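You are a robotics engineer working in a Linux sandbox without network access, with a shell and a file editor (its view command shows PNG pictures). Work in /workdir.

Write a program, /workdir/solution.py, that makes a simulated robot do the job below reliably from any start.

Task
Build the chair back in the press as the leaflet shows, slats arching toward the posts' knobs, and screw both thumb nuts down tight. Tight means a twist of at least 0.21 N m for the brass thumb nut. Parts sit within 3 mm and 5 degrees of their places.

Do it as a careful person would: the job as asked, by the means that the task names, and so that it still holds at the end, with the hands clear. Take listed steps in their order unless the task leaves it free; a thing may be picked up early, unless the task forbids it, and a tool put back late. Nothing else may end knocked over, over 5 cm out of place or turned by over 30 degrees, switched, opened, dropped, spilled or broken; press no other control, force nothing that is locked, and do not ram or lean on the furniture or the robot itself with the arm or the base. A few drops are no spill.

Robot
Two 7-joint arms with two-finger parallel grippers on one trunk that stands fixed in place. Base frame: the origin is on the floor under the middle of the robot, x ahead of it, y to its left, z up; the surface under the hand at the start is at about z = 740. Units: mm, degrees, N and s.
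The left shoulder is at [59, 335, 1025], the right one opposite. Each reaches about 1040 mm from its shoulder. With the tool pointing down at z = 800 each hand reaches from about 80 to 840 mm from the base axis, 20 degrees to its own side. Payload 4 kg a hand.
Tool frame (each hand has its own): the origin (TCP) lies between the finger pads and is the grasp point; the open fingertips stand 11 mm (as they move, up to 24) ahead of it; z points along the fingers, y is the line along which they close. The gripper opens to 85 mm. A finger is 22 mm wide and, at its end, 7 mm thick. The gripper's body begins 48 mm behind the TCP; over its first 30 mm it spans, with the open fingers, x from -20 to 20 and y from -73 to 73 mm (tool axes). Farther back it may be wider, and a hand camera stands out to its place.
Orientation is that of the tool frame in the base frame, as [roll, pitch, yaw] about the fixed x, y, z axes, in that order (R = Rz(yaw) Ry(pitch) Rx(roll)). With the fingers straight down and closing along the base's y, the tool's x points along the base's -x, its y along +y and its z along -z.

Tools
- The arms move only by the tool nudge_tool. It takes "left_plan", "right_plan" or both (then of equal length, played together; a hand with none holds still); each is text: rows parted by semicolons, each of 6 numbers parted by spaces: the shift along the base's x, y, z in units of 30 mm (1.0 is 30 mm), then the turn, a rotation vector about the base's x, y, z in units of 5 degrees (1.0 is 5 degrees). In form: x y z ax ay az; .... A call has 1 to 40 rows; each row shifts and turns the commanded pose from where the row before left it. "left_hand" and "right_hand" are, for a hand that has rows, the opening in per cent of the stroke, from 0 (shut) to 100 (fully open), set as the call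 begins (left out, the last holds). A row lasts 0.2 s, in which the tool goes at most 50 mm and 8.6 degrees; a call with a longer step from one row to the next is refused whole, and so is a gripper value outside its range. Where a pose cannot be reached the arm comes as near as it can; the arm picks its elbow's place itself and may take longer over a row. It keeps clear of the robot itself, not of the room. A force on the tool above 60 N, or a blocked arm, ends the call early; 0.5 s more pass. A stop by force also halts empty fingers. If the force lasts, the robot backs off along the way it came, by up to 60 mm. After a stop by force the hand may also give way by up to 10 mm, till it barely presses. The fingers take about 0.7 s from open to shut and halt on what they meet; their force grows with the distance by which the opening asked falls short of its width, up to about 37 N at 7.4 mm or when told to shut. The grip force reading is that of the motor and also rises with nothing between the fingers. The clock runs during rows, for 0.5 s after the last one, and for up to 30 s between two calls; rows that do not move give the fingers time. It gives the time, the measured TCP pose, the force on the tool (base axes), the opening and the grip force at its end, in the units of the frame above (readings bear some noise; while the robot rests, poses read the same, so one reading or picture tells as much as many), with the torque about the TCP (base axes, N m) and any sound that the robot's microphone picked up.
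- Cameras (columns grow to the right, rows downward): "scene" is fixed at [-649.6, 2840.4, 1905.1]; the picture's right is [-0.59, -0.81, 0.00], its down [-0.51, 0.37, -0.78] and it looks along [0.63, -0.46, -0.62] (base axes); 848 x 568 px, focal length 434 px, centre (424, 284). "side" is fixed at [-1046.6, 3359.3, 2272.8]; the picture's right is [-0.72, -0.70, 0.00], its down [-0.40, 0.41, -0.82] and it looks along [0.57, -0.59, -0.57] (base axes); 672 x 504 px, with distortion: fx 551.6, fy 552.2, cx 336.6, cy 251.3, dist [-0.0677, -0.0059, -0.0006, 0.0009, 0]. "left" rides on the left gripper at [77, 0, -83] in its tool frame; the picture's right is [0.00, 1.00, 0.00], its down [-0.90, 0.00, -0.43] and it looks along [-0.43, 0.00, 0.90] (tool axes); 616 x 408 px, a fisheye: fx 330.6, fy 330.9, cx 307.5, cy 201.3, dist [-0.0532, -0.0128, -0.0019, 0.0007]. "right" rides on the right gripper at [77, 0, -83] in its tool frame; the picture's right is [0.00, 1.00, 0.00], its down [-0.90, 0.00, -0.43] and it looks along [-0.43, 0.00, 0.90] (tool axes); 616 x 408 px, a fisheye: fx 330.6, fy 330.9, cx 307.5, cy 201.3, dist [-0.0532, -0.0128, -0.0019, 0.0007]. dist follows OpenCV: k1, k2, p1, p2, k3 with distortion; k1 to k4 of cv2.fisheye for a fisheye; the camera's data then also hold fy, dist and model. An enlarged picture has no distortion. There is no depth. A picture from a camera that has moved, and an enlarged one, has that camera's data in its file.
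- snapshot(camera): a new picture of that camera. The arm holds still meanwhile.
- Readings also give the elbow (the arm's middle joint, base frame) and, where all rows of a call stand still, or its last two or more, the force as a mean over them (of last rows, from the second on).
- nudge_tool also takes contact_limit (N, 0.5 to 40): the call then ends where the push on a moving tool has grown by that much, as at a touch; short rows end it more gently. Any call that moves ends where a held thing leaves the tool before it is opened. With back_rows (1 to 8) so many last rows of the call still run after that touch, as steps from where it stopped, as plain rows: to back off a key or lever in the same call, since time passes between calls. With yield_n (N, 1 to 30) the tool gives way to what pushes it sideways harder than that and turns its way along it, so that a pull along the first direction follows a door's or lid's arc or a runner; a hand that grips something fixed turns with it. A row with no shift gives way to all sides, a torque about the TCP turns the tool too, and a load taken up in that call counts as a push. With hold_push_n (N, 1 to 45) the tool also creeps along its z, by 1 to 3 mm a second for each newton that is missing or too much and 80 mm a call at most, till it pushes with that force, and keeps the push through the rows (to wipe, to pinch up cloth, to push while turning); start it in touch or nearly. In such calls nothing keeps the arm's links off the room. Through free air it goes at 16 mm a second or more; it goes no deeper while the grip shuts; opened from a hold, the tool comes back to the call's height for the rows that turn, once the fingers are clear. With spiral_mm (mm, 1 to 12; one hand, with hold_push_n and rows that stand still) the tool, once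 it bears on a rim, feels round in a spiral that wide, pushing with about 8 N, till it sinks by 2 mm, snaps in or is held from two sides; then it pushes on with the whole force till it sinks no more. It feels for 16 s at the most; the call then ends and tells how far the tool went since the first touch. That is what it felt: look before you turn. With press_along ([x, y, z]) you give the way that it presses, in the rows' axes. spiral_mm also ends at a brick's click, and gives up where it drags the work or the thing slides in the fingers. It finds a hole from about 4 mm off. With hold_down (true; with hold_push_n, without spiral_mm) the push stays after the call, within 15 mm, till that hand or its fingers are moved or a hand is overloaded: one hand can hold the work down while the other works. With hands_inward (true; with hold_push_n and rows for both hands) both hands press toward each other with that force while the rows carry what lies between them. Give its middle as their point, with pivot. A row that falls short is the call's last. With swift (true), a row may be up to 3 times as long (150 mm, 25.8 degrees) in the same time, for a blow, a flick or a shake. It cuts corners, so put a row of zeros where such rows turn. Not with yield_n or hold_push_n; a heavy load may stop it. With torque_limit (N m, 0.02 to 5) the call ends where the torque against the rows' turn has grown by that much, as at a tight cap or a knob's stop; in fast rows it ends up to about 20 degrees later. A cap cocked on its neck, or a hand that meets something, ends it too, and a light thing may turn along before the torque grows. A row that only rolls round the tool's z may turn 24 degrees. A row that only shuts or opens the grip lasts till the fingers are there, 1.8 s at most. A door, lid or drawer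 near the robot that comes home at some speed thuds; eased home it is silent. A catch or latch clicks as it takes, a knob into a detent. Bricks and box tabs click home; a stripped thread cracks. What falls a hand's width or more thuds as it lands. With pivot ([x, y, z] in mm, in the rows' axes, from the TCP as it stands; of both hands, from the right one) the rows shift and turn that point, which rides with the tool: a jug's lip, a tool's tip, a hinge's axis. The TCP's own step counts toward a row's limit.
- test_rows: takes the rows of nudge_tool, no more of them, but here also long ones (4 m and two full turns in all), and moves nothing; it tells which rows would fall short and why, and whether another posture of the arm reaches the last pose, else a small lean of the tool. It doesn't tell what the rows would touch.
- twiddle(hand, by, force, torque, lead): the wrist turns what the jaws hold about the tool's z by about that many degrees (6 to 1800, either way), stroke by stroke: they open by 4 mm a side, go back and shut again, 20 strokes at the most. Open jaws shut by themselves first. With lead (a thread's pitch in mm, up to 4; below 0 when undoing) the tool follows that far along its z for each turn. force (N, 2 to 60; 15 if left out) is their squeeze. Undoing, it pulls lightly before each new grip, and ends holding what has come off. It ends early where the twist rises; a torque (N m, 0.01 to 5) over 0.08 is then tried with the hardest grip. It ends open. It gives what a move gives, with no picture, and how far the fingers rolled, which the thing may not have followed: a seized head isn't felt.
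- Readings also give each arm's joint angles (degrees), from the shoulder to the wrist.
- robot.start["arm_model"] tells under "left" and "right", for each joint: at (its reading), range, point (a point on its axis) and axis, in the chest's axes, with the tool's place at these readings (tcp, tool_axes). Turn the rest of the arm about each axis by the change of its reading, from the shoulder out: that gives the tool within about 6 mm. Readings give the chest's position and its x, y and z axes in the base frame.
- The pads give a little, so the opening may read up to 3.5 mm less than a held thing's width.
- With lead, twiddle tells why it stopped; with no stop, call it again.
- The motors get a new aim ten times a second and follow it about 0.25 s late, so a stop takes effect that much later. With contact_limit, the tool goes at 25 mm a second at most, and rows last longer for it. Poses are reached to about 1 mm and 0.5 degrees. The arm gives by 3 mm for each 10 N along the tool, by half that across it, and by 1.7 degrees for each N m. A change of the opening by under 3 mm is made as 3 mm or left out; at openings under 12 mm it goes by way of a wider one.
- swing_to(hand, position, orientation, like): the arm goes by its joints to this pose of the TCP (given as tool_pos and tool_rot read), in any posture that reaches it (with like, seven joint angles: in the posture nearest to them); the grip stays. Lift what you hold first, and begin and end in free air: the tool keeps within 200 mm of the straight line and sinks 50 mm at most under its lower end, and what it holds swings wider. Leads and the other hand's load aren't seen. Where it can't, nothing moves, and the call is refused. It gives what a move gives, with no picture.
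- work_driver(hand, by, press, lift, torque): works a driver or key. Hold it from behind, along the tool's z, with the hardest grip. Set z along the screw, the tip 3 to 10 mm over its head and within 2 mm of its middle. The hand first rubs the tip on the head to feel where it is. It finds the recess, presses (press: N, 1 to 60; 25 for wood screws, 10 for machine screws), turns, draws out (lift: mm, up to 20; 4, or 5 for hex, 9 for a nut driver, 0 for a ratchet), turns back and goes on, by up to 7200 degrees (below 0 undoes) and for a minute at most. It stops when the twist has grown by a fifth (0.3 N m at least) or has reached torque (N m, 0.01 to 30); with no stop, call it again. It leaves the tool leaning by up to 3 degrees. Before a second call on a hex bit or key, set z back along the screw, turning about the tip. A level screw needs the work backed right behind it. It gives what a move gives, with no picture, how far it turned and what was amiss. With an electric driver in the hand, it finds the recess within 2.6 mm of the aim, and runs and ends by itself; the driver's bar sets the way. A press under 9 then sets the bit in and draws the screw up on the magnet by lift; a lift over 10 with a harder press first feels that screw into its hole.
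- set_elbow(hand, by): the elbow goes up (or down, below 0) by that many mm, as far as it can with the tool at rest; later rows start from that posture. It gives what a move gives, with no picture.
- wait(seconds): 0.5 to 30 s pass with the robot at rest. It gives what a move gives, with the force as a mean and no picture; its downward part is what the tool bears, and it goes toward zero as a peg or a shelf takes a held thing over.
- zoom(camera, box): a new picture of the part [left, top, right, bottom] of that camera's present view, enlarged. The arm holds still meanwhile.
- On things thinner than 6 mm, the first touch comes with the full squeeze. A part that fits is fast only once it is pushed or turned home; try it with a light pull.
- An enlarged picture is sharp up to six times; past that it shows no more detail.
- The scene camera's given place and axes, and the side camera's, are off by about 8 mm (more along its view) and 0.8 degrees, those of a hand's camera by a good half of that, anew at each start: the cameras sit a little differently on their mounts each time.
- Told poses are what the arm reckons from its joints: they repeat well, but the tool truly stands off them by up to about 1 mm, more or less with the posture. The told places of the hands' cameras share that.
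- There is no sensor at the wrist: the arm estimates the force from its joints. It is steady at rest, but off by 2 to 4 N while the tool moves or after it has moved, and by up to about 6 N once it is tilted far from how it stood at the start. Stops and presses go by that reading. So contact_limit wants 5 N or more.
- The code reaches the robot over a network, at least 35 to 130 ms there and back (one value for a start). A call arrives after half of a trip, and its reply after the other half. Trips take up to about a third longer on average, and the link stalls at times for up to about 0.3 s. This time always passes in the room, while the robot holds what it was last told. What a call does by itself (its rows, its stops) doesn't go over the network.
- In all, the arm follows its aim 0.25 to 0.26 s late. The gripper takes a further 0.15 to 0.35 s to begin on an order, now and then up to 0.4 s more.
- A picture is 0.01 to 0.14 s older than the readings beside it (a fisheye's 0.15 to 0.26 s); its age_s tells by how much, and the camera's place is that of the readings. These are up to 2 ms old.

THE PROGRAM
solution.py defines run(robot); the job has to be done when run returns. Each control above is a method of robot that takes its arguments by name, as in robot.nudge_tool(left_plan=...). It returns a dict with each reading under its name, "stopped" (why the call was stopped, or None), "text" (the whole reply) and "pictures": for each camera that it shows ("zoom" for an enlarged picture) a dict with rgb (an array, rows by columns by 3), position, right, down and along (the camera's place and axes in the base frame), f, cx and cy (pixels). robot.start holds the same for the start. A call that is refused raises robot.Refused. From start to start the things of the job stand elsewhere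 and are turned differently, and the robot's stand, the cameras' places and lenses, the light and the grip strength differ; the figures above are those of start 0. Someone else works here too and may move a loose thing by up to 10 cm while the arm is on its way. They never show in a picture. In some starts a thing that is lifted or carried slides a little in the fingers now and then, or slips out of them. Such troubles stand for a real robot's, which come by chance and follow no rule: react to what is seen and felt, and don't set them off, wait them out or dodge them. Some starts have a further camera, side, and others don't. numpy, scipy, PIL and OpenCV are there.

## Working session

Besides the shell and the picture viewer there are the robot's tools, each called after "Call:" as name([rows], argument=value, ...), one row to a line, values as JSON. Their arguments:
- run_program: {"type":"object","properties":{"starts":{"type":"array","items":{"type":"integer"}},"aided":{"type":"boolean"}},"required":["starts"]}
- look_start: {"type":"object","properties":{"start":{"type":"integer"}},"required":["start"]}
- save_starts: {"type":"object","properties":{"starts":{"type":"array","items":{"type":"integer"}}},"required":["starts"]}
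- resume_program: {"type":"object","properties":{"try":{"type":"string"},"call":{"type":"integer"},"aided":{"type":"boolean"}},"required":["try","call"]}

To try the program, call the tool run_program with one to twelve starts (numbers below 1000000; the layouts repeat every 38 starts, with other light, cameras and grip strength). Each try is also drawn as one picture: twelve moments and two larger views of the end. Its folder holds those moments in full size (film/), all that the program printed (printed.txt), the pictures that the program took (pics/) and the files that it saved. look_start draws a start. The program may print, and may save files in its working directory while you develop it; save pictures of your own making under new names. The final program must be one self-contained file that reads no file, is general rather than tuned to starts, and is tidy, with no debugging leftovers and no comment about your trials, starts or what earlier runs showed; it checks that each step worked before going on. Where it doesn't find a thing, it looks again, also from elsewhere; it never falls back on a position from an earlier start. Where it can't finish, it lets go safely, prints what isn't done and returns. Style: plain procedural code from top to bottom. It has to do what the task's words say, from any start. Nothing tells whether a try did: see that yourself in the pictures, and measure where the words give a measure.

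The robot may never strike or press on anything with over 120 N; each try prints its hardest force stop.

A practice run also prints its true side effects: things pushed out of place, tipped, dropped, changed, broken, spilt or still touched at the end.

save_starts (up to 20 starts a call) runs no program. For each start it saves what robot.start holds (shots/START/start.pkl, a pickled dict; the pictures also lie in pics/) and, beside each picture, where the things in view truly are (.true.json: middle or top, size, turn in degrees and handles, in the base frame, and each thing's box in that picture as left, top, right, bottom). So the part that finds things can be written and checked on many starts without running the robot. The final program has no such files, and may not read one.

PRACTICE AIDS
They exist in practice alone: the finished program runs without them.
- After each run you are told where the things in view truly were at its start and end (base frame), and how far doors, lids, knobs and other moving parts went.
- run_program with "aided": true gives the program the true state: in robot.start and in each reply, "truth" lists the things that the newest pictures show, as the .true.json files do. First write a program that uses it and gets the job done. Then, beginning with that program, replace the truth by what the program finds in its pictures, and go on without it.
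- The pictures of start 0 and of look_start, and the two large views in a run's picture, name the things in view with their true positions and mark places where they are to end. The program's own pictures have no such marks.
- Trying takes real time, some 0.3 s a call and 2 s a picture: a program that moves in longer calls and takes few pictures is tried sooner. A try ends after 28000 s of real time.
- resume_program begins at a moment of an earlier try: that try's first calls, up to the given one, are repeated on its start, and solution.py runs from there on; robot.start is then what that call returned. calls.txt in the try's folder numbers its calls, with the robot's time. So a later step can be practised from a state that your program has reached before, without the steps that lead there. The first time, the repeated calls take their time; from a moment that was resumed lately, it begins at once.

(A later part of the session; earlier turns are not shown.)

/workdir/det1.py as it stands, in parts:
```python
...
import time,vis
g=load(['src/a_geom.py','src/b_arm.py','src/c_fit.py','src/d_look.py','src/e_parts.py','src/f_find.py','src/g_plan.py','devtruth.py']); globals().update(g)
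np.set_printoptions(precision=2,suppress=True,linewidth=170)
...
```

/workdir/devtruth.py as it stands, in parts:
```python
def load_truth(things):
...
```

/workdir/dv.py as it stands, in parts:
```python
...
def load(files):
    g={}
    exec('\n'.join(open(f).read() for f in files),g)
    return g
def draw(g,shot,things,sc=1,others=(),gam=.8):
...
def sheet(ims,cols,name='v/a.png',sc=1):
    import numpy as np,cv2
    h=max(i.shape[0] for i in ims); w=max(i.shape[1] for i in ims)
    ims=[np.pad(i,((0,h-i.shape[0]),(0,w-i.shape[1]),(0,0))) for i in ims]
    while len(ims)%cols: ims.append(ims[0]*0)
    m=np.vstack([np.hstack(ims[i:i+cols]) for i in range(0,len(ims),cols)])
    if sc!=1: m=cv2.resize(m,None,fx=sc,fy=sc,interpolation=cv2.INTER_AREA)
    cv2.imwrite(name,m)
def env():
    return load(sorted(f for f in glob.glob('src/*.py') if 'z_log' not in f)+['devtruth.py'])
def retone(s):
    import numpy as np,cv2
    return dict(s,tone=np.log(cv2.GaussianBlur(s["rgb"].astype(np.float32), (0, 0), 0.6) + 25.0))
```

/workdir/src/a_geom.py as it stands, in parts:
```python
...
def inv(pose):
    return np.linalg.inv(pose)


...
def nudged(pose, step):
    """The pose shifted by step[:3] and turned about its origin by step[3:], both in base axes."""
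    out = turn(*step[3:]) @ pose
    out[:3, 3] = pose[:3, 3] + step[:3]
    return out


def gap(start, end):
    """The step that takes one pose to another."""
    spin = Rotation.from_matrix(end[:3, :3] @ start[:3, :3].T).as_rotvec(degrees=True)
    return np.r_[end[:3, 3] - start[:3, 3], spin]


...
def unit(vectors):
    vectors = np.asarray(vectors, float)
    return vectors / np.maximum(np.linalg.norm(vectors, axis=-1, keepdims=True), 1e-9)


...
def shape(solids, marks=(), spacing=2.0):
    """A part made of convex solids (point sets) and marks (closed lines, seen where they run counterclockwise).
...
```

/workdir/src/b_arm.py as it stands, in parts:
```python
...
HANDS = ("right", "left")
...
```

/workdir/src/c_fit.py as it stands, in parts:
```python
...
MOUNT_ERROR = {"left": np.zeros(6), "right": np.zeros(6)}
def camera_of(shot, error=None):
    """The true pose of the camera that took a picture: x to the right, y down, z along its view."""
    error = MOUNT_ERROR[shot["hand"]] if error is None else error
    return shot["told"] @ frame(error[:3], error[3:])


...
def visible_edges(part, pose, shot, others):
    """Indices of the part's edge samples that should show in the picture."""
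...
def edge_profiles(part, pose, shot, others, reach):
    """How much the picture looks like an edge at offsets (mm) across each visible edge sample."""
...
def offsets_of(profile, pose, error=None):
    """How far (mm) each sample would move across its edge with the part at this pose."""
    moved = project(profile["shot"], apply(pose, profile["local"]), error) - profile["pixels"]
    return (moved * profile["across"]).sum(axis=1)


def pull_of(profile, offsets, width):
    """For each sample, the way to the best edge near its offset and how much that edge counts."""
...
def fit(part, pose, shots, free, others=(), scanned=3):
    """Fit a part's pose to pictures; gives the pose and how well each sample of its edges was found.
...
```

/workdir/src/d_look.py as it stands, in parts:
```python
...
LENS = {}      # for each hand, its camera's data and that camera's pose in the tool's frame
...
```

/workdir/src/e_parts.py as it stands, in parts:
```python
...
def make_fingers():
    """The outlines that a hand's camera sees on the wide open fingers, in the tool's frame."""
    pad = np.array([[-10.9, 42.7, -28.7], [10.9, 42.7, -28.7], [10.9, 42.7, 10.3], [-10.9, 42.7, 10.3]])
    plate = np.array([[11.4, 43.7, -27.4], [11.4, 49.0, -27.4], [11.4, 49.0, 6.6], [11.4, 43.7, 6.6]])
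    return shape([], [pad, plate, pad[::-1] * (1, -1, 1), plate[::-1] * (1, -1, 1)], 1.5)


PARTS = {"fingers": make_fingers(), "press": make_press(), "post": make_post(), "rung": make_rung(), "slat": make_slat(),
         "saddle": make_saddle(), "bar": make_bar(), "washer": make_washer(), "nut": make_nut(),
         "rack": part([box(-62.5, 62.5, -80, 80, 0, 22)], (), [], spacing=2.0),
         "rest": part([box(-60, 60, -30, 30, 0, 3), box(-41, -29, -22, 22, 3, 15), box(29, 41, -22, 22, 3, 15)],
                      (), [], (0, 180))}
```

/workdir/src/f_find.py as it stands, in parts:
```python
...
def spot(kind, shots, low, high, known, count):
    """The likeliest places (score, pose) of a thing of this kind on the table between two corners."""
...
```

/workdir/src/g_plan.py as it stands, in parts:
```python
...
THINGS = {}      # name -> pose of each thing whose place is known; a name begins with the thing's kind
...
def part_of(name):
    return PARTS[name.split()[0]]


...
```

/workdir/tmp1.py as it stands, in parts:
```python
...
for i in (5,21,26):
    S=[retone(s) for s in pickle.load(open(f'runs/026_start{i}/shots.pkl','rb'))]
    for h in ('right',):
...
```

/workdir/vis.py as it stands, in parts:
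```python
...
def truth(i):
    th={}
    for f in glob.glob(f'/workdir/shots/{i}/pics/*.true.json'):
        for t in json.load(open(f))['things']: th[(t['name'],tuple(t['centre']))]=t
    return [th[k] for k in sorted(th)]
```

View /workdir/v/a.png

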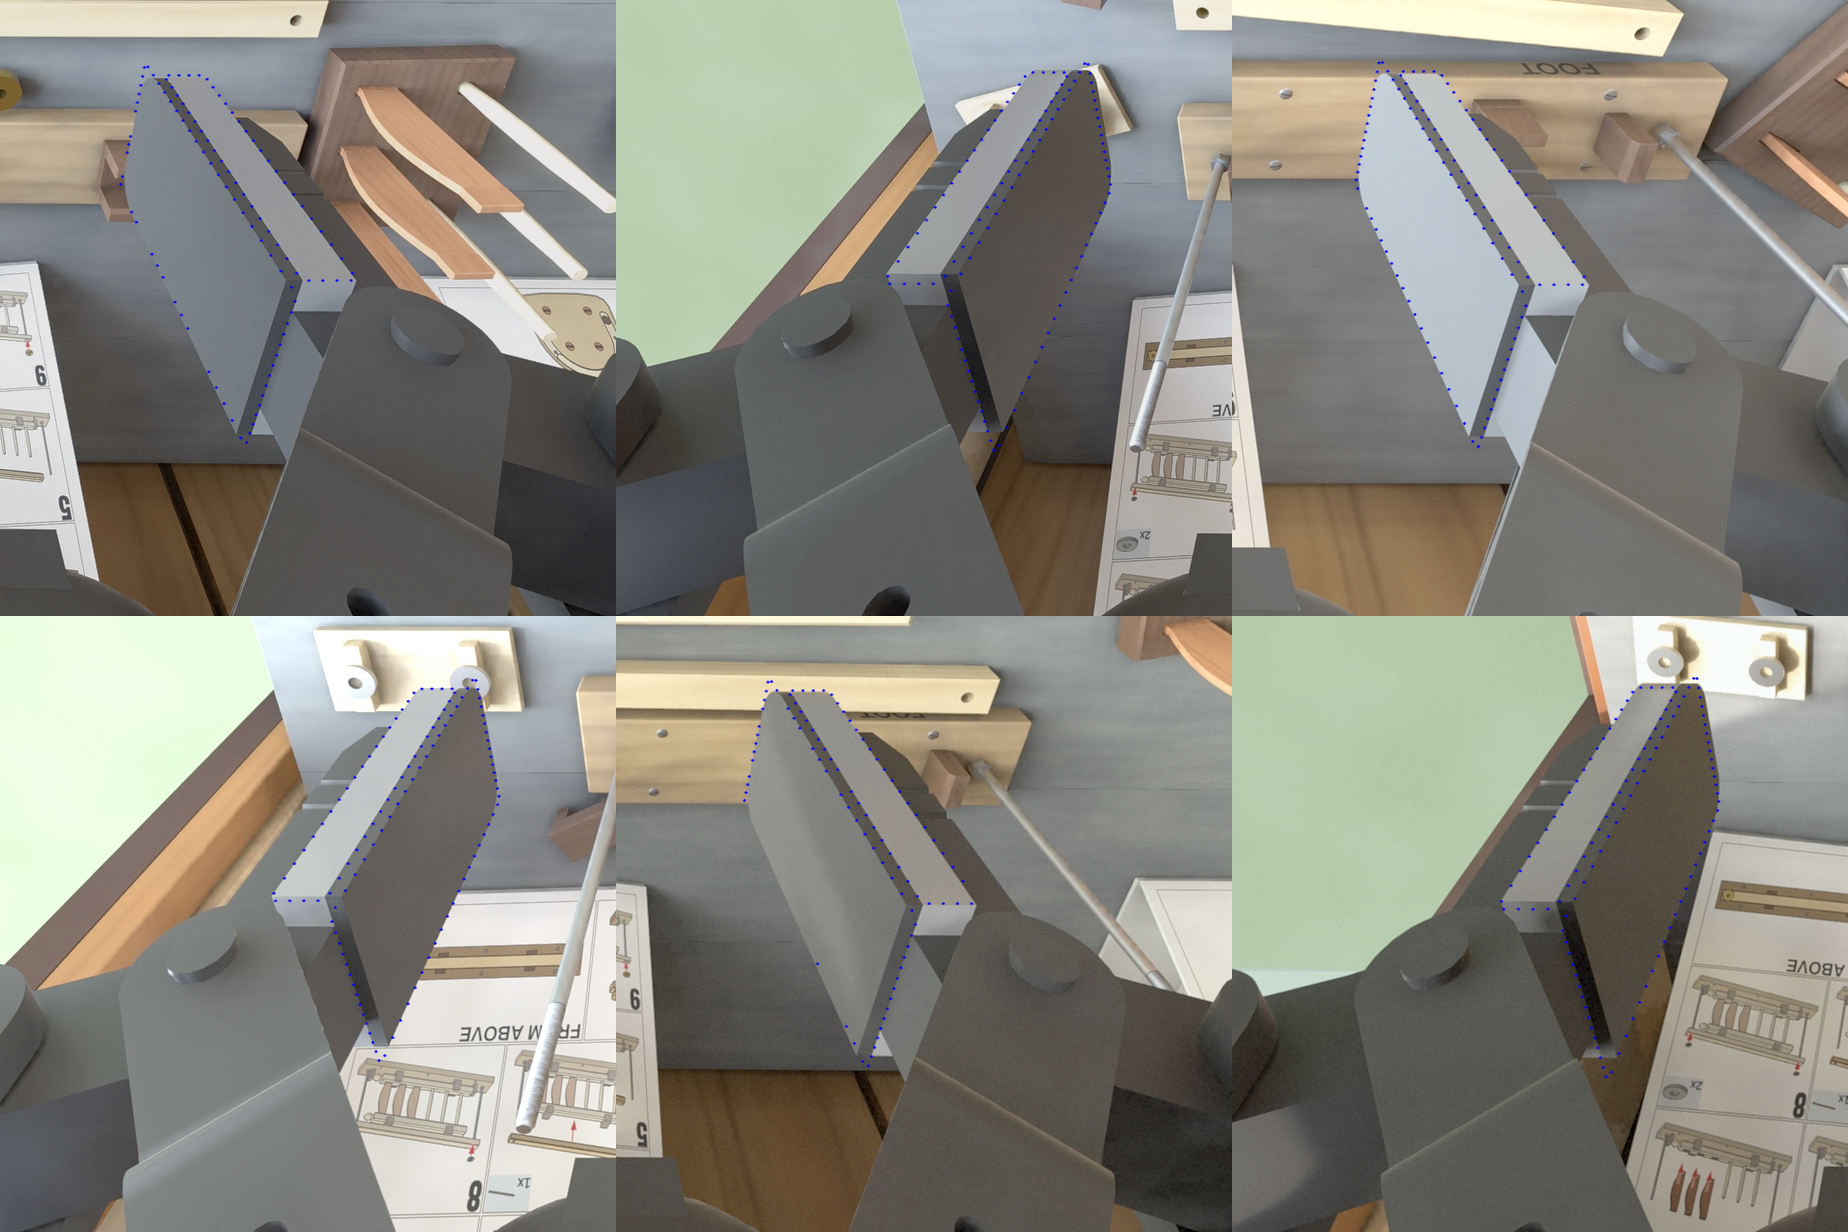

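```bash
cd /workdir && cat > fing3.py <<'E'
from dv import *
g=env(); globals().update(g)
from scipy.spatial import cKDTree
np.set_printoptions(precision=2,suppress=True,linewidth=170)
def build(d):
    X,zb,za,r=d['X'],d['zb'],d['za'],2.0
    L=[np.array([[x,d['y0'],z] for x,z in ((-X,zb),(X,zb),(X,za-r),(X-r,za),(-X+r,za),(-X,za-r))])[::-1][::-1],
       np.array([[X,y,z] for y,z in ((d['y1'],zb),(d['y2'],zb),(d['y2'],d['zt']),(d['y1'],d['zt']))]),
       np.array([[x,y,zb] for x,y in ((X,d['y0']),(-X,d['y0']),(-X,d['y1']),(X,d['y1']))])]
    return shape([],L+[l[::-1]*(1,-1,1) for l in L],1.5)
d=dict(y0=42.7,X=11,za=11.2,zb=-26.3,y1=43.9,zt=8.5,y2=49.3)
names=list(d); nd=len(names); groups=[]; E=[]
for i in (1,5,8,21,23,26):
    S=[retone(s) for s in pickle.load(open(f'runs/026_start{i}/shots.pkl','rb'))]
    for h in HANDS:
        Z=[dict(s,arms=s['arms'][:0]) for s in S if s['hand']==h and s['tag']=='finger']; MOUNT_ERROR[h][:]=0
        ax=[s for s in S if s['hand']==h and s['tag']=='start'][0]['told'][:3,:3].T
        pose,f=fit(build(d),Z[0]['tool'],Z,[np.r_[r*a,0,0,0] for r,a in zip((9,9,13),ax)])
        groups.append(Z); E.append(np.r_[(Z[0]['tool']-pose)[:3,3],0,0,0]); 
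E=np.array(E)
for w in (.6,.4,.3,.2,.15,.15,.15):
    P=build(d); dP=[]
    for n in names:
        Q=build(dict(d,**{n:d[n]+.02})); dist,j=cKDTree(np.c_[Q['points'],Q['along']*3,Q['one']]).query(np.c_[P['points'],P['along']*3,P['one']]); v=Q['points'][j]-P['points']; v-=(v*P['along']).sum(1)[:,None]*P['along']; dP.append(v/.02)
    HH=np.eye(nd)*.1; bb=np.zeros(nd); back=[]; qs=[]
    for n,v in (('zb',-26.3),): a=names.index(n); HH[a,a]+=1e4; bb[a]+=1e4*(v-d[n])
    for k,Z in enumerate(groups):
        H=np.zeros((nd+6,nd+6)); b=np.zeros(nd+6); sig=np.array([40,40,40,3,3,3]); H[nd:,nd:]+=np.diag(1/sig**2); b[nd:]-=E[k]/sig**2
        for s0 in Z:
            s=dict(s0,told=nudged(s0['told'],E[k])); MOUNT_ERROR[s['hand']][:]=0; T=s['tool']
            p=edge_profiles(P,T,s,(),2); J=np.zeros((len(p['local']),nd+6)); idx=visible_edges(P,T,s,())
            for a in range(nd): J[:,a]=offsets_of(dict(p,local=p['local']+dP[a][idx]*.01),T)*100
            for a in range(6): J[:,nd+a]=offsets_of(dict(p,shot=dict(s,told=nudged(s['told'],np.eye(6)[a]*.01))),T)*100
            way,wt=pull_of(p,np.zeros(len(J)),w); H+=J.T@(J*wt[:,None]); b+=J.T@(way*wt); qs.append(wt.mean())
        A=np.linalg.inv(H[nd:,nd:]); HH+=H[:nd,:nd]-H[:nd,nd:]@A@H[nd:,:nd]; bb+=b[:nd]-H[:nd,nd:]@A@b[nd:]; back.append((A,b[nd:],H[nd:,:nd]))
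    x=np.linalg.solve(HH,bb)
    for a,n in enumerate(names): d[n]+=x[a]
    for k,(A,b,C) in enumerate(back): E[k]+=A@(b-C@x)
    print(w,{k:round(float(v),2) for k,v in d.items()},np.mean(qs).round(2),E.mean(0),E.std(0))
print(np.array(qs)); print(E)
ims=[draw(g,dict(s,told=nudged(s['told'],E[k])),[(build(d),s['tool'])],gam=.6)[40:480,100:520] for k in (2,7) for s in groups[k]]
sheet(ims,4)
E
python3 fing3.py
```

```text
0.6 {'y0': 42.16, 'X': 10.84, 'za': 10.58, 'zb': -26.3, 'y1': 43.67, 'zt': 7.73, 'y2': 48.72} 0.87 [ 1.35 -0.46 -0.15 -0.03  0.12  0.16] [3.15 1.9  4.25 0.39 0.33 0.23]
0.4 {'y0': 41.74, 'X': 10.72, 'za': 10.19, 'zb': -26.3, 'y1': 43.25, 'zt': 7.25, 'y2': 48.24} 0.9 [ 2.06 -0.45 -0.75 -0.05  0.09  0.18] [3.11 1.9  4.27 0.42 0.37 0.27]
0.3 {'y0': 41.48, 'X': 10.66, 'za': 9.99, 'zb': -26.3, 'y1': 42.98, 'zt': 7.01, 'y2': 47.94} 0.9 [ 2.52 -0.46 -1.11 -0.05  0.08  0.19] [3.08 1.89 4.26 0.42 0.39 0.27]
0.2 {'y0': 41.43, 'X': 10.65, 'za': 9.98, 'zb': -26.3, 'y1': 42.93, 'zt': 6.94, 'y2': 47.87} 0.89 [ 2.59 -0.46 -1.2  -0.05  0.06  0.19] [3.08 1.89 4.25 0.42 0.39 0.27]
0.15 {'y0': 41.44, 'X': 10.66, 'za': 10.02, 'zb': -26.3, 'y1': 42.94, 'zt': 6.95, 'y2': 47.88} 0.87 [ 2.56 -0.46 -1.2  -0.05  0.05  0.19] [3.08 1.89 4.24 0.41 0.39 0.28]
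0.15 {'y0': 41.46, 'X': 10.67, 'za': 10.04, 'zb': -26.3, 'y1': 42.96, 'zt': 6.96, 'y2': 47.9} 0.87 [ 2.53 -0.46 -1.18 -0.05  0.05  0.19] [3.08 1.89 4.24 0.41 0.39 0.28]
0.15 {'y0': 41.48, 'X': 10.67, 'za': 10.05, 'zb': -26.3, 'y1': 42.97, 'zt': 6.97, 'y2': 47.92} 0.87 [ 2.5  -0.46 -1.16 -0.05  0.05  0.19] [3.08 1.89 4.24 0.41 0.39 0.28]
[0.91 0.91 0.65 0.67 0.85 0.89 0.92 0.9  0.86 0.91 0.9  0.91 0.91 0.9  0.93 0.89 0.9  0.87 0.93 0.92 0.89 0.87 0.86 0.83]
[[ 4.22 -0.81 -2.21  0.52  0.07 -0.32]
 [ 1.47  0.99  5.45 -0.17  0.62 -0.05]
 [ 6.57 -1.55  1.18 -0.56  0.66  0.14]
 [ 3.94  0.35  2.58 -0.37 -0.15  0.1 ]
 [-1.44  3.49  2.67  0.11  0.64 -0.12]
 [-4.2   2.58 -1.45  0.18 -0.37  0.24]
 [ 5.05 -0.82 -0.47 -0.01  0.38  0.35]
 [ 1.61 -2.5  -6.19 -0.6  -0.36  0.47]
 [ 3.09 -2.25 -5.99  0.87 -0.27  0.61]
 [ 1.78 -1.39 -3.31 -0.04 -0.25 -0.01]
 [ 0.94 -2.82  3.1  -0.41 -0.13  0.22]
 [ 6.98 -0.78 -9.24 -0.11 -0.17  0.59]]
```

View /workdir/v/a.png

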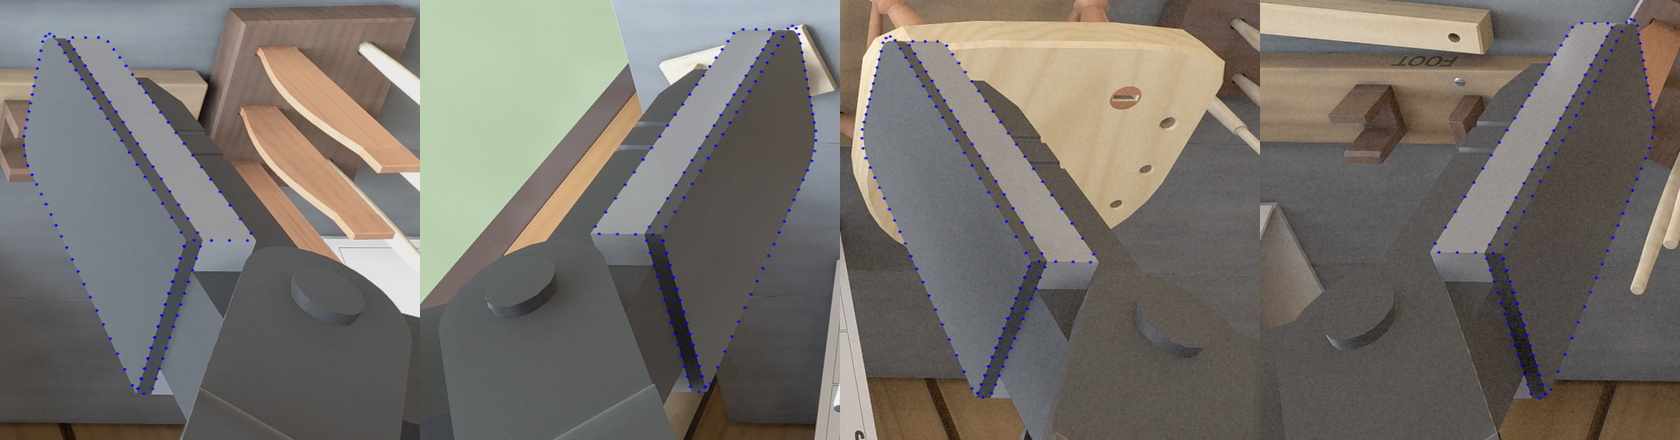

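```bash
cd /workdir && python3 - <<'E'
s=open('src/e_parts.py').read()
a=s.index('    pad = np.array'); b=s.index('PARTS = {')
s=s[:a]+'''    lines = [np.array([[x, 42.75, z] for x, z in ((-11, -26.3), (11, -26.3), (11, 9.2), (9, 11.2), (-9, 11.2), (-11, 9.2))]),
             np.array([[11, y, z] for y, z in ((44.3, -26.3), (49.4, -26.3), (49.4, 8), (44.3, 8))]),
             np.array([[x, y, -26.3] for x, y in ((11, 42.75), (-11, 42.75), (-11, 44.3), (11, 44.3))])]
    return shape([], lines + [line[::-1] * (1, -1, 1) for line in lines], 1.5)


'''+s[b:]
open('src/e_parts.py','w').write(s)
E
cat > src/h_survey.py <<'E'
# ---------------------------------------------------------------- the survey

WAYS = np.eye(6)


def on_table(spread, angle):
    """The ways in which a thing that stands on something level may be off."""
    return WAYS[[0, 1, 5]] * np.array([[spread], [spread], [angle]])


def across_view(shot, point, spread):
    """The two shifts that a picture shows well."""
    ray = unit(point - camera_of(shot)[:3, 3])
    aside = unit(np.cross(ray, camera_of(shot)[:3, 1]))
    return np.c_[[aside, np.cross(ray, aside)], np.zeros((2, 3))] * spread


def centre_camera(hand, shots, spread):
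    """Find where a camera sits on its mount from pictures of its own open fingers."""
    axes = (shots[0]["tool"] @ LENS[hand]["mount"])[:3, :3].T
    bare = [dict(shot, arms=shot["arms"][:0]) for shot in shots]
    pose, _ = fit(PARTS["fingers"], shots[0]["tool"], bare, np.c_[axes, np.zeros((3, 3))] * np.array(spread)[:, None])
    MOUNT_ERROR[hand][:3] += axes @ (shots[0]["tool"] - pose)[:3, 3]


def calibrate(finger_shots, press_shots):
    """Fit the press's place and both cameras' mounts together; each picture may be off a little by itself."""
    press = THINGS["press"]
    slips = [fit(PARTS["press"], press, [shot], across_view(shot, press[:3, 3], 9), scanned=2)[0] - press
             for shot in press_shots]
    state = np.r_[MOUNT_ERROR["right"], MOUNT_ERROR["left"], np.zeros(3), np.array(slips)[:, :3, 3].ravel()]
    spread = np.r_[np.tile([6, 6, 6, 0.5, 0.5, 0.5], 2), 30, 30, 5, np.full(3 * len(slips), 0.4)]
    for width in (1.5, 1.0, 0.7, 0.5, 0.4, 0.3):
        normal, pull = np.diag(1 / spread ** 2), -state / spread ** 2
        for k, shot in enumerate(press_shots + finger_shots):
            mount = 6 * HANDS.index(shot["hand"])
            if k < len(slips):
                thing, pose = PARTS["press"], nudged(press, state[12:15] @ on_table(1, 1) + state[15 + 3 * k:][:3] @ WAYS[:3])
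                ways = zip([12, 13, 14, *range(15 + 3 * k, 18 + 3 * k)], WAYS[[0, 1, 5, 0, 1, 2]])
            else:
                thing, pose, ways, shot = PARTS["fingers"], shot["tool"], [], dict(shot, arms=shot["arms"][:0])
            profile = edge_profiles(thing, pose, shot, (), 4.0)
            if profile:
                slope = np.zeros((len(profile["local"]), len(state)))
                for column, way in ways:
                    slope[:, column] = offsets_of(profile, nudged(pose, 0.01 * way)) * 100
                for column, way in enumerate(WAYS, mount):
                    slope[:, column] = offsets_of(profile, pose, MOUNT_ERROR[shot["hand"]] + 0.01 * way) * 100
                way, weight = pull_of(profile, np.zeros(len(slope)), width * (1 if k < len(slips) else 0.4))
                normal, pull = normal + slope.T @ (slope * weight[:, None]), pull + slope.T @ (way * weight)
        state = state + np.linalg.solve(normal, pull)
        MOUNT_ERROR.update(right=state[:6], left=state[6:12])
    THINGS["press"] = nudged(press, state[12:15] @ on_table(1, 1))
    return state
E
cat > cal1.py <<'E'
from dv import *
import vis,time
g=env(); globals().update(g)
np.set_printoptions(precision=2,suppress=True,linewidth=170)
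res={}
for i in (1,5,8,21,23,26):
    S=[retone(s) for s in pickle.load(open(f'runs/026_start{i}/shots.pkl','rb'))]; T=load_truth(vis.truth(i)); t=time.time()
    for h in HANDS:
        MOUNT_ERROR[h]=np.zeros(6); s=[s for s in S if s['hand']==h and s['tag']=='start'][0]; LENS[h]=dict(s,mount=inv(s['tool'])@s['told'])
        centre_camera(h,[s],(9,9,14)); a=MOUNT_ERROR[h].copy()
        centre_camera(h,[s for s in S if s['hand']==h and s['tag']=='finger'],(2.5,2.5,4)); print(i,h,a[:3],MOUNT_ERROR[h][:3])
    W=[s for s in S if s['tag']!='finger']
    c=spot('press',W,(280,-600),(950,560),[],2); THINGS.clear(); THINGS['press']=c[0][1]
    st=calibrate([s for s in S if s['tag']=='finger'],W); print('  ',c[0][0],c[1][0],st[:12],gap(np.eye(4),THINGS['press'])[[0,1,5]],'slip',np.abs(st[15:]).max().round(2),time.time()-t)
    err=[]
    for n in T:
        if n.split()[0] in('post','bar','saddle','nut'):
            e=[]
            for s in W:
                p,f=fit(part_of(n),T[n],[s],on_table(4,1 if n[0] in 'pb' else 4))
                if len(f)>.8*{'p':400,'b':400,'s':90,'n':90}[n[0]] and f.mean()>.45: e.append(gap(T[n],p)[:2])
            if e: print('    ',n,len(e),np.mean(e,0),np.std(e,0))
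    res[i]=(dict(MOUNT_ERROR),THINGS['press'])
pickle.dump(res,open('/tmp/cal.pkl','wb'))
E
python3 cal1.py
```

```text
1 right [-0.42  1.6   1.42] [-0.62  1.47  1.37]
1 left [ 0.93  1.49 -6.66] [ 0.7   2.25 -8.64]
   0.7286843061447144 0.4715801775455475 [-0.92  1.26  1.36 -0.1   0.46  0.65  1.34  3.33 -8.97  0.46 -0.28  0.16] [801.64 -40.75  -0.15] slip 0.81 1.3185129165649414
     post lower 1 [-0.58 -1.33] [0. 0.]
     post upper 2 [-1.19 -0.85] [0.49 0.21]
     nut 0 3 [-0.99 -0.01] [0.26 0.63]
     nut 1 4 [-1.1  -0.24] [0.61 0.51]
     bar 0 3 [-1.8 -0.2] [0.32 0.65]
     saddle 0 2 [-0.85  0.01] [0.3  0.09]
     saddle 1 3 [-0.67  0.22] [0.38 0.46]
5 right [-2.03  4.19 -0.28] [-2.22  4.01 -0.35]
5 left [ 0.15  3.89 -3.3 ] [-0.02  3.69 -3.34]
   0.8122005462646484 0.537558913230896 [-1.73  4.45  0.49  0.54 -0.35 -0.28  0.    4.19 -4.84 -0.08 -0.13 -0.29] [702.18 -39.27  -0.02] slip 0.95 1.3138368129730225
     post lower 4 [-0.33 -0.92] [0.34 0.67]
     post upper 2 [-0.9   0.24] [0.04 0.02]
     nut 0 4 [-0.68  0.42] [0.44 0.55]
     bar 0 3 [-2.13  0.48] [0.14 0.18]
     saddle 0 3 [1.14 2.35] [1.79 1.07]
     saddle 1 5 [-0.59  1.14] [0.54 1.8 ]
8 right [ 3.77 -2.63 -5.09] [ 3.55 -2.75 -5.21]
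8 left [ 3.51 -5.   -3.23] [ 3.34 -5.26 -3.32]
   0.8732647895812988 0.46781453490257263 [ 3.39 -2.18 -4.69  0.53  0.13  0.18  2.79 -5.91 -3.27 -0.54  0.31 -0.01] [603.28 -90.25  -0.11] slip 0.65 1.3347761631011963
     post lower 3 [ 0.77 -0.62] [0.31 0.17]
     post upper 3 [ 0.67 -0.5 ] [0.46 0.36]
     nut 0 5 [0.59 0.37] [0.58 0.74]
     nut 1 4 [0.14 0.08] [0.05 0.26]
     bar 0 5 [ 0.4 -0.3] [0.47 0.52]
     saddle 0 5 [0.66 1.09] [0.39 0.44]
     saddle 1 1 [-0.22  1.5 ] [0. 0.]
21 right [-0.01  2.59  0.28] [-0.31  2.44  0.37]
21 left [-2.5  -1.99  3.65] [-2.64 -2.1   3.69]
   0.8548087477684021 0.4749769866466522 [-0.44  3.19  1.26  0.16  0.02  0.12 -4.25 -2.19  6.34 -0.2   0.27 -0.42] [703.89   7.12  -0.45] slip 2.83 1.3326447010040283
     post lower 2 [-0.85  1.91] [4.72 2.83]
     post upper 3 [-1.33 -1.  ] [4.88 1.8 ]
     nut 0 4 [-0.82 -0.73] [1.36 1.58]
     nut 1 3 [-1.57 -2.07] [0.95 2.21]
     bar 0 4 [ 0.54 -2.5 ] [0.82 0.68]
     saddle 0 3 [-2.31 -0.02] [0.89 1.61]
     saddle 1 3 [-1.53  2.99] [2.05 5.8 ]
23 right [-0.03 -0.53  4.29] [-0.19 -0.72  4.16]
23 left [-1.31 -0.53  1.24] [-1.48 -0.79  1.13]
   0.8190830945968628 0.46499595046043396 [-2.16 -1.33  4.6  -0.33  1.   -0.15 -1.18 -0.99  1.26 -0.15 -0.14  0.05] [751.43 -90.64  -0.03] slip 1.14 1.31923246383667
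     post lower 4 [-0.8  -0.85] [0.57 0.63]
     post upper 4 [-1.16 -1.05] [0.63 0.4 ]
     nut 0 5 [-0.53  0.07] [0.38 0.43]
     nut 1 5 [-1.   -0.67] [0.57 0.52]
     bar 0 5 [-1.95 -0.35] [0.57 0.71]
     saddle 0 5 [-0.44  0.39] [0.42 0.66]
     saddle 1 1 [-0.15  0.59] [0. 0.]
26 right [-2.87  1.26 -5.13] [-3.15  1.09 -5.08]
26 left [0.21 1.35 9.  ] [-0.03  1.25  8.97]
   0.8153467178344727 0.43823567032814026 [-3.21  0.72 -4.7  -0.17 -0.14 -0.43 -0.53  0.99  8.72 -0.29  0.11 -0.46] [702.53   9.13  -0.13] slip 0.87 1.3024773597717285
     post lower 2 [ 0.25 -0.69] [0.14 0.06]
     post upper 3 [-0.11 -1.19] [0.71 0.24]
     nut 0 1 [0.47 1.36] [0. 0.]
     nut 1 2 [-0.44  1.11] [0.03 0.36]
     bar 0 5 [-0.49 -0.66] [0.51 0.45]
     saddle 0 4 [-0.51  0.67] [0.67 0.67]
     saddle 1 6 [-0.95  0.46] [0.96 0.76]
```

```bash
cd /workdir && cat > tmp1.py <<'E'
from dv import *
g=env(); globals().update(g)
res=pickle.load(open('/tmp/cal.pkl','rb')); i=21
MOUNT_ERROR.update(res[i][0]); P=res[i][1]
S=[retone(s) for s in pickle.load(open(f'runs/026_start{i}/shots.pkl','rb'))]
ims=[]
for s in S:
    if s['tag']=='finger': continue
    p,f=fit(PARTS['press'],P,[s],across_view(s,P[:3,3],9),scanned=2); print(s['hand'],gap(P,p).round(1)[:3],f.mean().round(2),len(f))
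    ims.append(draw(g,s,[(PARTS['press'],P)],1.5)[:500])
sheet(ims[1:],2)
E
python3 tmp1.py
```

```text
right [ 0.8 -0.5  0.4] 0.51 1187
left [ -5.    5.3 -10.4] 0.5 1203
right [-1.4 -0.1 -0.6] 0.52 1396
left [ 0.  -1.4  0.7] 0.54 1469
right [-0.1  0.3  0.2] 0.55 1114
left [-0.   1.2 -1.1] 0.41 1402
right [-0.3  2.   0.5] 0.54 1470
```

View /workdir/v/a.png

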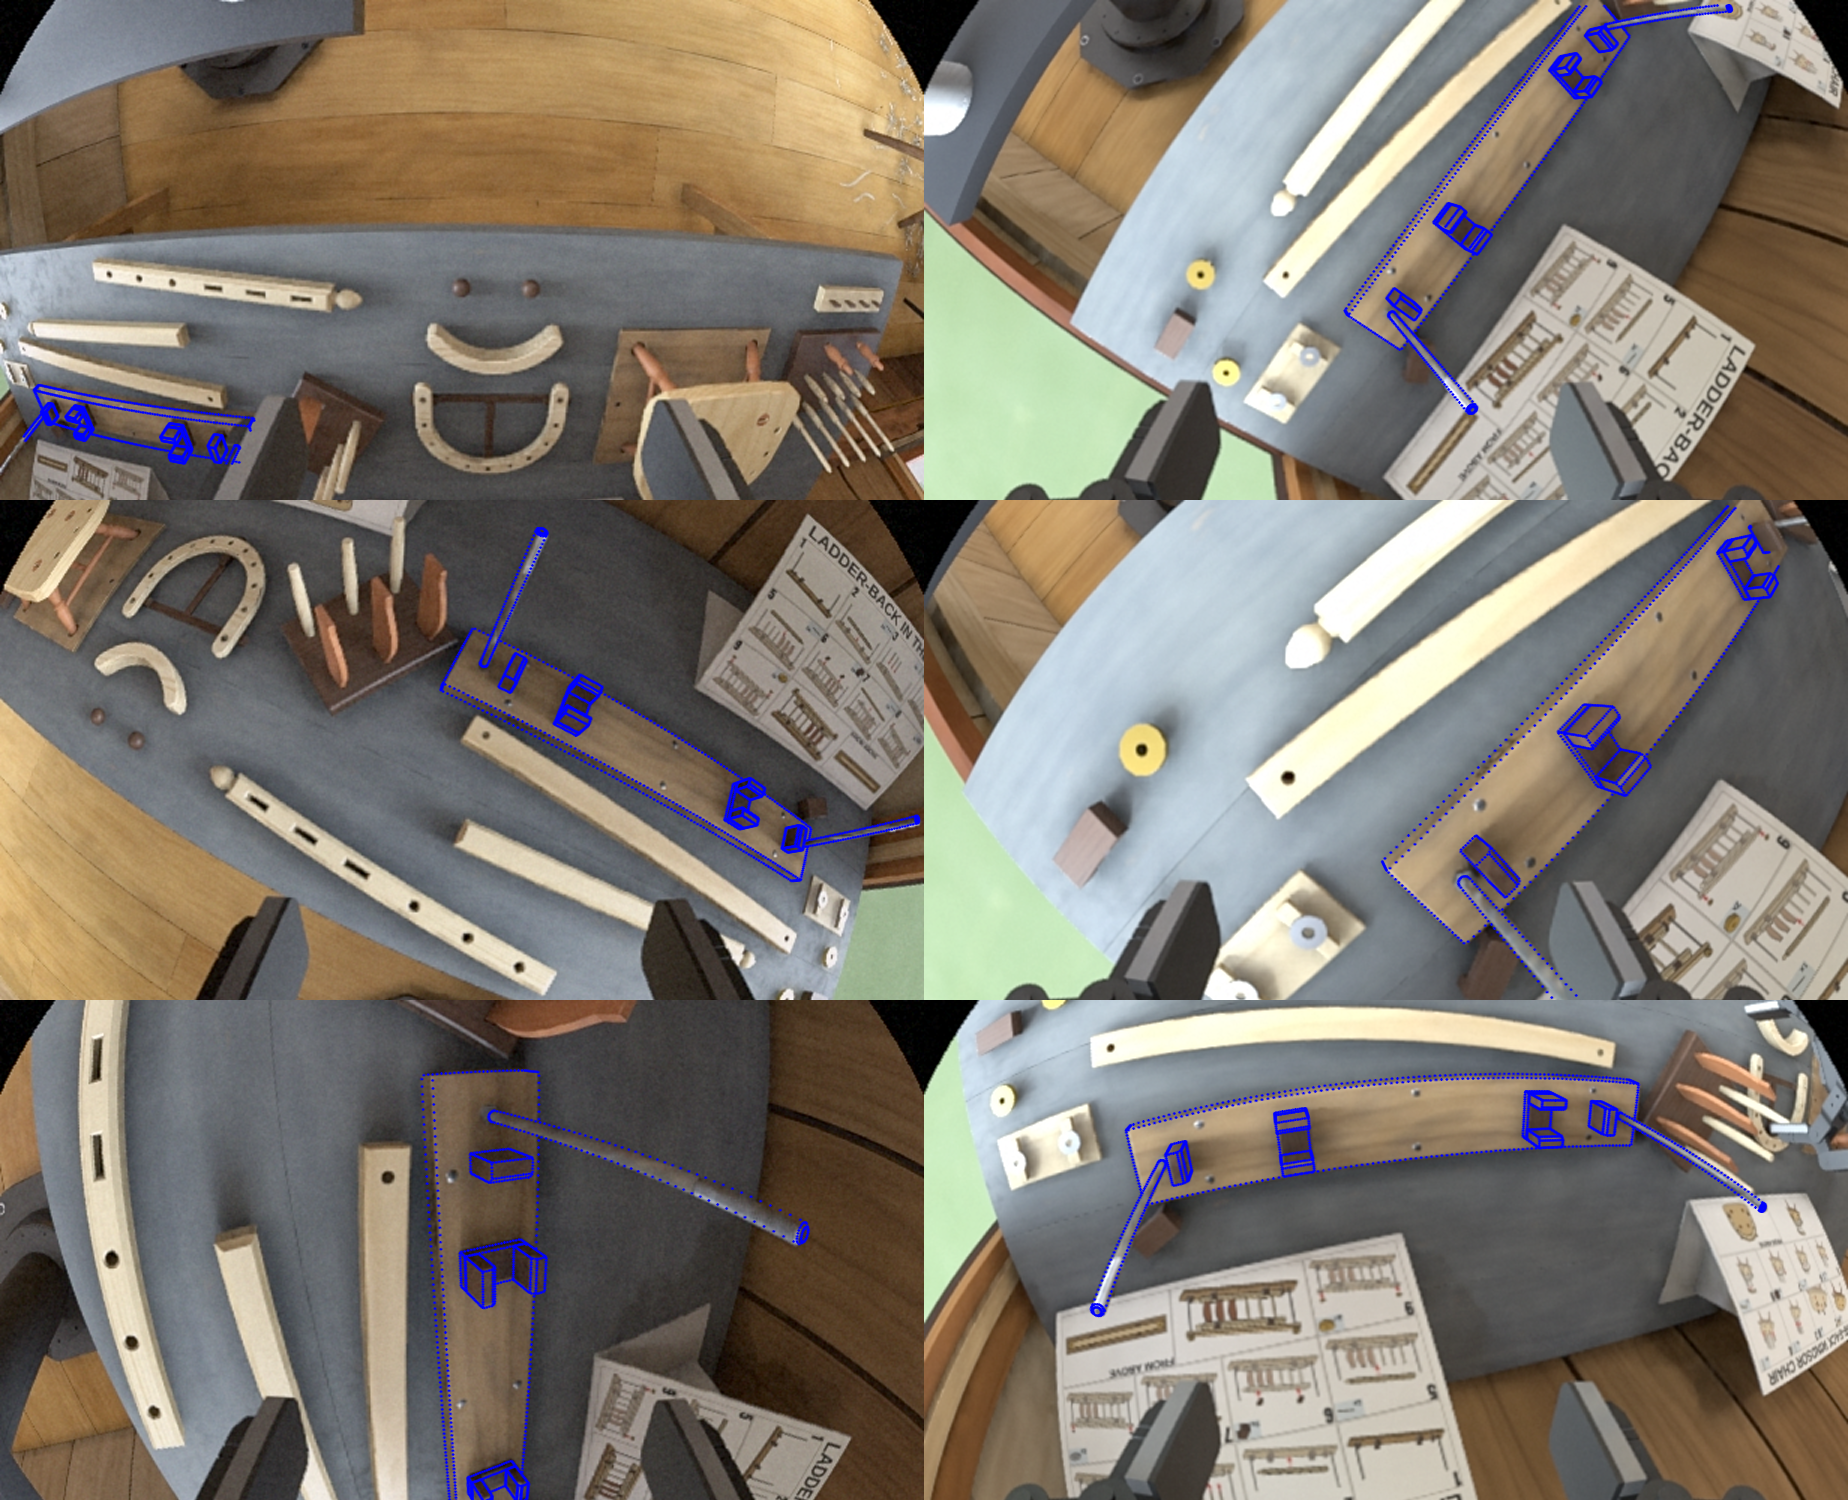

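```bash
cd /workdir && df -h . | tail -1; du -sh runs; ls runs/026_start5 runs/026_start5/pics | head -50; grep -h '^OUT\|^TW' runs/025_start0/printed.txt | cut -c1-900; cat e7.py | head -50; head -12 runs/026_start5/calls.txt | cut -c1-200
```

```text
/dev/vda        252G  2.6G   79G   4% /
532M	runs
runs/026_start5:
calls.txt
film
film.png
pics
printed.txt
shots.pkl
solution.py

runs/026_start5/pics:
000_left.json
000_left.png
000_right.json
000_right.png
000_scene.json
000_scene.png
000_side.json
000_side.png
001_zoom.json
001_zoom.png
002_zoom.json
002_zoom.png
003_zoom.json
003_zoom.png
004_zoom.json
004_zoom.png
007_right.json
007_right.png
011_left.json
011_left.png
014_right.json
014_right.png
018_left.json
018_left.png
021_right.json
021_right.png
OUT 0 [(39, 1.2, 0.37, 31.4, 36.3), (33, 0.6, 0.04, 31.8, 36.4), (27, 0.6, 0.09, 31.8, 36.8), (21, 0.2, -0.08, 31.4, 36.7), (15, 0.5, 0.13, 30.7, 36.4), (9, 1.1, 0.29, 31.4, 36.3), (3, 0.7, 0.15, 31.8, 36.9), (-3, 0.3, 0.03, 31.8, 36.4), (-9, -0.1, -0.09, 31.4, 36.6), (-15, 0.7, 0.07, 30.7, 36.8), (-21, 1.1, 0.26, 31.4, 36.0), (-27, 0.7, 0.13, 31.8, 36.3), (-33, 0.7, 0.08, 31.8, 36.7), (-39, 0.3, -0.03, 31.4, 36.8), (-45, 0.5, 0.08, 30.7, 37.3), (-51, 1.1, 0.38, 31.4, 37.0)] [-6.    0.64  0.12 31.42 36.61]
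OUT 42 [(39, 0.1, 0.01, 42.5, 0.1), (33, 0.1, -0.05, 42.5, 0.1), (27, -0.2, -0.08, 42.5, 0.0), (21, 0.0, -0.08, 42.5, 0.1), (15, 0.1, -0.1, 42.5, 0.1), (9, -0.2, -0.08, 42.5, 0.0), (3, 0.2, -0.1, 42.5, 0.0), (-3, -0.2, 0.01, 42.5, 0.0), (-9, -0.1, 0.02, 42.5, 0.1), (-15, 0.1, -0.1, 42.5, 0.0), (-21, -0.2, -0.28, 42.5, 0.2), (-27, 0.1, -0.32, 42.5, 0.0), (-33, 0.1, -0.21, 42.5, 0.2), (-39, 0.1, -0.26, 42.5, 0.0), (-45, -0.3, -0.31, 42.5, 0.0), (-51, 0.0, -0.32, 42.5, 0.2)] [-6.00e+00 -2.00e-02 -1.40e-01  4.25e+01  7.00e-02]
OUT 0 [(39, 0.9, 0.52, 31.4, 36.3), (33, 0.5, 0.33, 31.8, 36.5), (27, 0.6, 0.23, 31.8, 36.7), (21, 0.2, 0.01, 31.4, 36.7), (15, 0.5, 0.25, 30.7, 36.5), (9, 1.1, 0.53, 31.4, 36.6), (3, 0.8, 0.39, 31.8, 37.3), (-3, 0.3, 0.22, 31.8, 36.8), (-9, -0.0, 0.04, 31.4, 37.0), (-15, 0.4, 0.21, 30.7, 37.1), (-21, 0.9, 0.39, 31.4, 36.2), (-27, 0.6, 0.23, 31.8, 37.0), (-33, 0.6, -0.02, 31.8, 36.6), (-39, 0.3, -0.16, 31.4, 37.2), (-45, 0.4, 0.01, 30.7, 36.9), (-51, 1.1, 0.44, 31.4, 37.0)] [-6.    0.57  0.23 31.42 36.78]
TW 0.15 the twist at the wrist rose to the torque asked for ['fingers rolled: 1.0', 'strokes: 2', 'stopped: the twist at the wrist rose to the torque asked for']
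TW 0.21 the twist at the wrist rose to the torque asked for ['fingers rolled: 1.0', 'strokes: 2', 'stopped: the twist at the wrist rose to the torque asked for']
TW 0.26 the twist at the wrist rose to the torque asked for ['fingers rolled: 1.0', 'strokes: 2', 'stopped: the twist at the wrist rose to the torque asked for']
TW 0.32 the twist at the wrist rose to the torque asked for ['fingers rolled: 0.0', 'strokes: 2', 'stopped: the twist at the wrist rose to the torque asked for']
def run(robot):
    setup(robot,['post lower','rung 0','rung 1','rung 2','slat 0','slat 1','slat 2','post upper','saddle 0','saddle 1','bar 0'])
    P=THINGS['press']; h='right'
    THINGS['washer 0']=P@shift(0,RODS[0],227.5); THINGS['nut 0']=P@shift(0,RODS[0],237);THINGS['washer 1']=P@shift(0,RODS[1],227.5)
    R=(603,249.36,990); THINGS['nut 1']=shift(502,-372,747.5)@turn(z=-57)
    move(h,[shift(z=50)@AIM[h]],100)
    name='nut 1'; goal=P@shift(0,RODS[1],248+7.5-10)
    b,h=take(name,goal,40,40,('right',))
    if opening(h)<25: return
    move(h,[shift(z=16)@b['place']],60,rest=1); zoom(h,R,70,'n_a')
    move(h,[shift(z=-4)@b['place']],10,contact_limit=6,rest=1); zoom(h,R,70,'n_b'); tr('brass')
    let_go(name,goal,b); zoom(h,R,70,'n_c'); tr('brass'); park(h)
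    h='left'
    def at(hd,z): return aim((603,249.36,z),hd,30)@shift(x=2.5,z=5-fingertip(31))
    z=984; hs=np.arange(45,-76,-10)
    goto(h,[at(45,z)@shift(z=-60)]+[at(a,z) for a in hs],42,name); grip(h,42); move(h,[at(45,z)],80)
    for k in range(15):
        grip(h,0); move(h,[at(a,z) for a in hs[1:]],rest=2)
        if k%3==0: zoom(h,R,70,'s_%02d'%k); tr('brass')
        grip(h,42); move(h,[at(a,z) for a in hs[::-1][1:]]); z-=1.25/3
1 0.7 s zoom
2 0.8 s zoom
3 1.0 s zoom
4 1.3 s zoom
5 3.6 s swing_to
6 4.4 s nudge_tool
7 4.6 s snapshot
8 7.1 s swing_to
9 7.9 s nudge_tool
10 8.1 s snapshot
11 10.2 s swing_to
12 11.0 s nudge_tool
```

```bash
cd /workdir && grep -h -i 'left the tool\|stopp\|sound\|thud\|click' runs/0*/printed.txt | sed 's/.*\] *{/{/' | cut -c1-260 | sort | uniq -c | sort -rn | head -20; python3 - <<'E'
import pickle
for i in (0,5):
    st=pickle.load(open(f'shots/{i}/start.pkl','rb')); print([k for k in st], list(st['pictures']))
E
```

```text
      3 {'contact_limit': 8} stopped in row 4 (left hand): the force on the tool changed by as much as was asked; the commanded pose now lies on the row's line, as far along as the tool got
      2 {'torque_limit': 0.25} stopped in row 4 (right hand): the torque grew by the amount asked; the commanded pose is now the measured one
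      1 {'stopped': None, 'text': 'right hand would fall short: row 3 (row 3: joint 4 at its end (1 is at the shoulder); short by 302.0 mm and 0.0 degrees; no clear posture reaches the last pose from here)', 'right hand would fall short': 'row 3 (row 3: joint 4 at its
      1 {'stopped': None, 'text': 'right hand would fall short: row 2, 3 (row 2: joint 6 at its end (1 is at the shoulder); short by 0.0 mm and 64.0 degrees; another posture of the arm reaches the last pose)', 'right hand would fall short': 'row 2, 3 (row 2: joint 6 a
      1 {'stopped': None, 'text': 'every row is in reach', 'every row is in reach': '', 'pictures': {}}
      1 {'contact_limit': 6} stopped in row 7 (right hand): the force on the tool changed by as much as was asked; the commanded pose now lies on the row's line, as far along as the tool got
      1 {'by': 60, 'lead': 1.25, 'torque': 0.32, 'force': 40} fingers rolled: 0.0 | strokes: 2 | stopped: the twist at the wrist rose to the torque asked for
      1 {'by': 60, 'lead': 1.25, 'torque': 0.26, 'force': 40} fingers rolled: 1.0 | strokes: 2 | stopped: the twist at the wrist rose to the torque asked for
      1 {'by': 60, 'lead': 1.25, 'torque': 0.21, 'force': 40} fingers rolled: 1.0 | strokes: 2 | stopped: the twist at the wrist rose to the torque asked for
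      1 {'by': 60, 'lead': 1.25, 'torque': 0.15, 'force': 40} fingers rolled: 1.0 | strokes: 2 | stopped: the twist at the wrist rose to the torque asked for
      1 stopped (right hand): the arm was blocked (upper arm on something outside); the commanded pose is now the measured one
      1 chest axes: [[1.0, 0.0, 0.0], [0.0, 1.0, 0.0], [0.0, 0.0, 1.0]] ['stopped', 'text', 'clock', 'left_tool_pos', 'left_tool_rot', 'left_force', 'left_ft_torque', 'left_gripper_width', 'left_grasp_force', 'left_joint angles', 'left_elbow', 'right_tool_pos', 'right
      1 chest axes: [[1.0, 0.0, 0.0], [0.0, 1.0, 0.0001], [0.0, -0.0001, 1.0]] ['stopped', 'text', 'clock', 'left_tool_pos', 'left_tool_rot', 'left_force', 'left_ft_torque', 'left_gripper_width', 'left_grasp_force', 'left_joint angles', 'left_elbow', 'right_tool_pos',
      1 TW 0.32 the twist at the wrist rose to the torque asked for ['fingers rolled: 0.0', 'strokes: 2', 'stopped: the twist at the wrist rose to the torque asked for']
      1 TW 0.26 the twist at the wrist rose to the torque asked for ['fingers rolled: 1.0', 'strokes: 2', 'stopped: the twist at the wrist rose to the torque asked for']
      1 TW 0.21 the twist at the wrist rose to the torque asked for ['fingers rolled: 1.0', 'strokes: 2', 'stopped: the twist at the wrist rose to the torque asked for']
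      1 TW 0.15 the twist at the wrist rose to the torque asked for ['fingers rolled: 1.0', 'strokes: 2', 'stopped: the twist at the wrist rose to the torque asked for']
      1    right 35.2 [529.8, -57.1, 934.9] [176.3, -27.5, 73.8] F [1.2, -1.7, 0.0] T [0.3, 0.44, 0.19] w 46.2 0.1 J [-18.4, 40.8, -60.5, 100.2, 31.3, 36.2, 23.0] stopped in row 2 (right hand): the arm was blocked (upper arm on something outside); the commanded pose i
      1    right 33.5 [532.1, -62.8, 932.1] [177.2, -26.7, 71.4] F [1.5, -1.2, 0.8] T [0.18, 0.42, -0.12] w 46.2 0.0 J [-19.9, 43.0, -64.0, 99.8, 36.9, 38.7, 16.8] stopped in row 7 (right hand): the arm was blocked (upper arm on something outside); the commanded pose 
      1    right 28.9 [602.9, 2.4, 794.6] [179.9, -0.6, 90.2] F [1.7, 1.1, 1.1] T [-0.01, 0.31, -0.31] w 28.1 36.8 J [12.5, 67.1, -50.6, 58.6, 48.0, 72.2, 34.1] stopped in row 8 (right hand): the force on the tool changed by as much as was asked; the commanded pose no
['stopped', 'text', 'clock', 'left_tool_pos', 'left_tool_rot', 'left_force', 'left_ft_torque', 'left_gripper_width', 'left_grasp_force', 'left_joint angles', 'left_elbow', 'right_tool_pos', 'right_tool_rot', 'right_force', 'right_ft_torque', 'right_gripper_width', 'right_grasp_force', 'right_joint angles', 'right_elbow', 'chest position', 'chest axes', 'pictures', 'arm_model'] ['scene', 'right', 'left', 'side']
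['stopped', 'text', 'clock', 'left_tool_pos', 'left_tool_rot', 'left_force', 'left_ft_torque', 'left_gripper_width', 'left_grasp_force', 'left_joint angles', 'left_elbow', 'right_tool_pos', 'right_tool_rot', 'right_force', 'right_ft_torque', 'right_gripper_width', 'right_grasp_force', 'right_joint angles', 'right_elbow', 'chest position', 'chest axes', 'head pan, tilt', 'pictures', 'arm_model'] ['scene', 'right', 'left', 'side']
```

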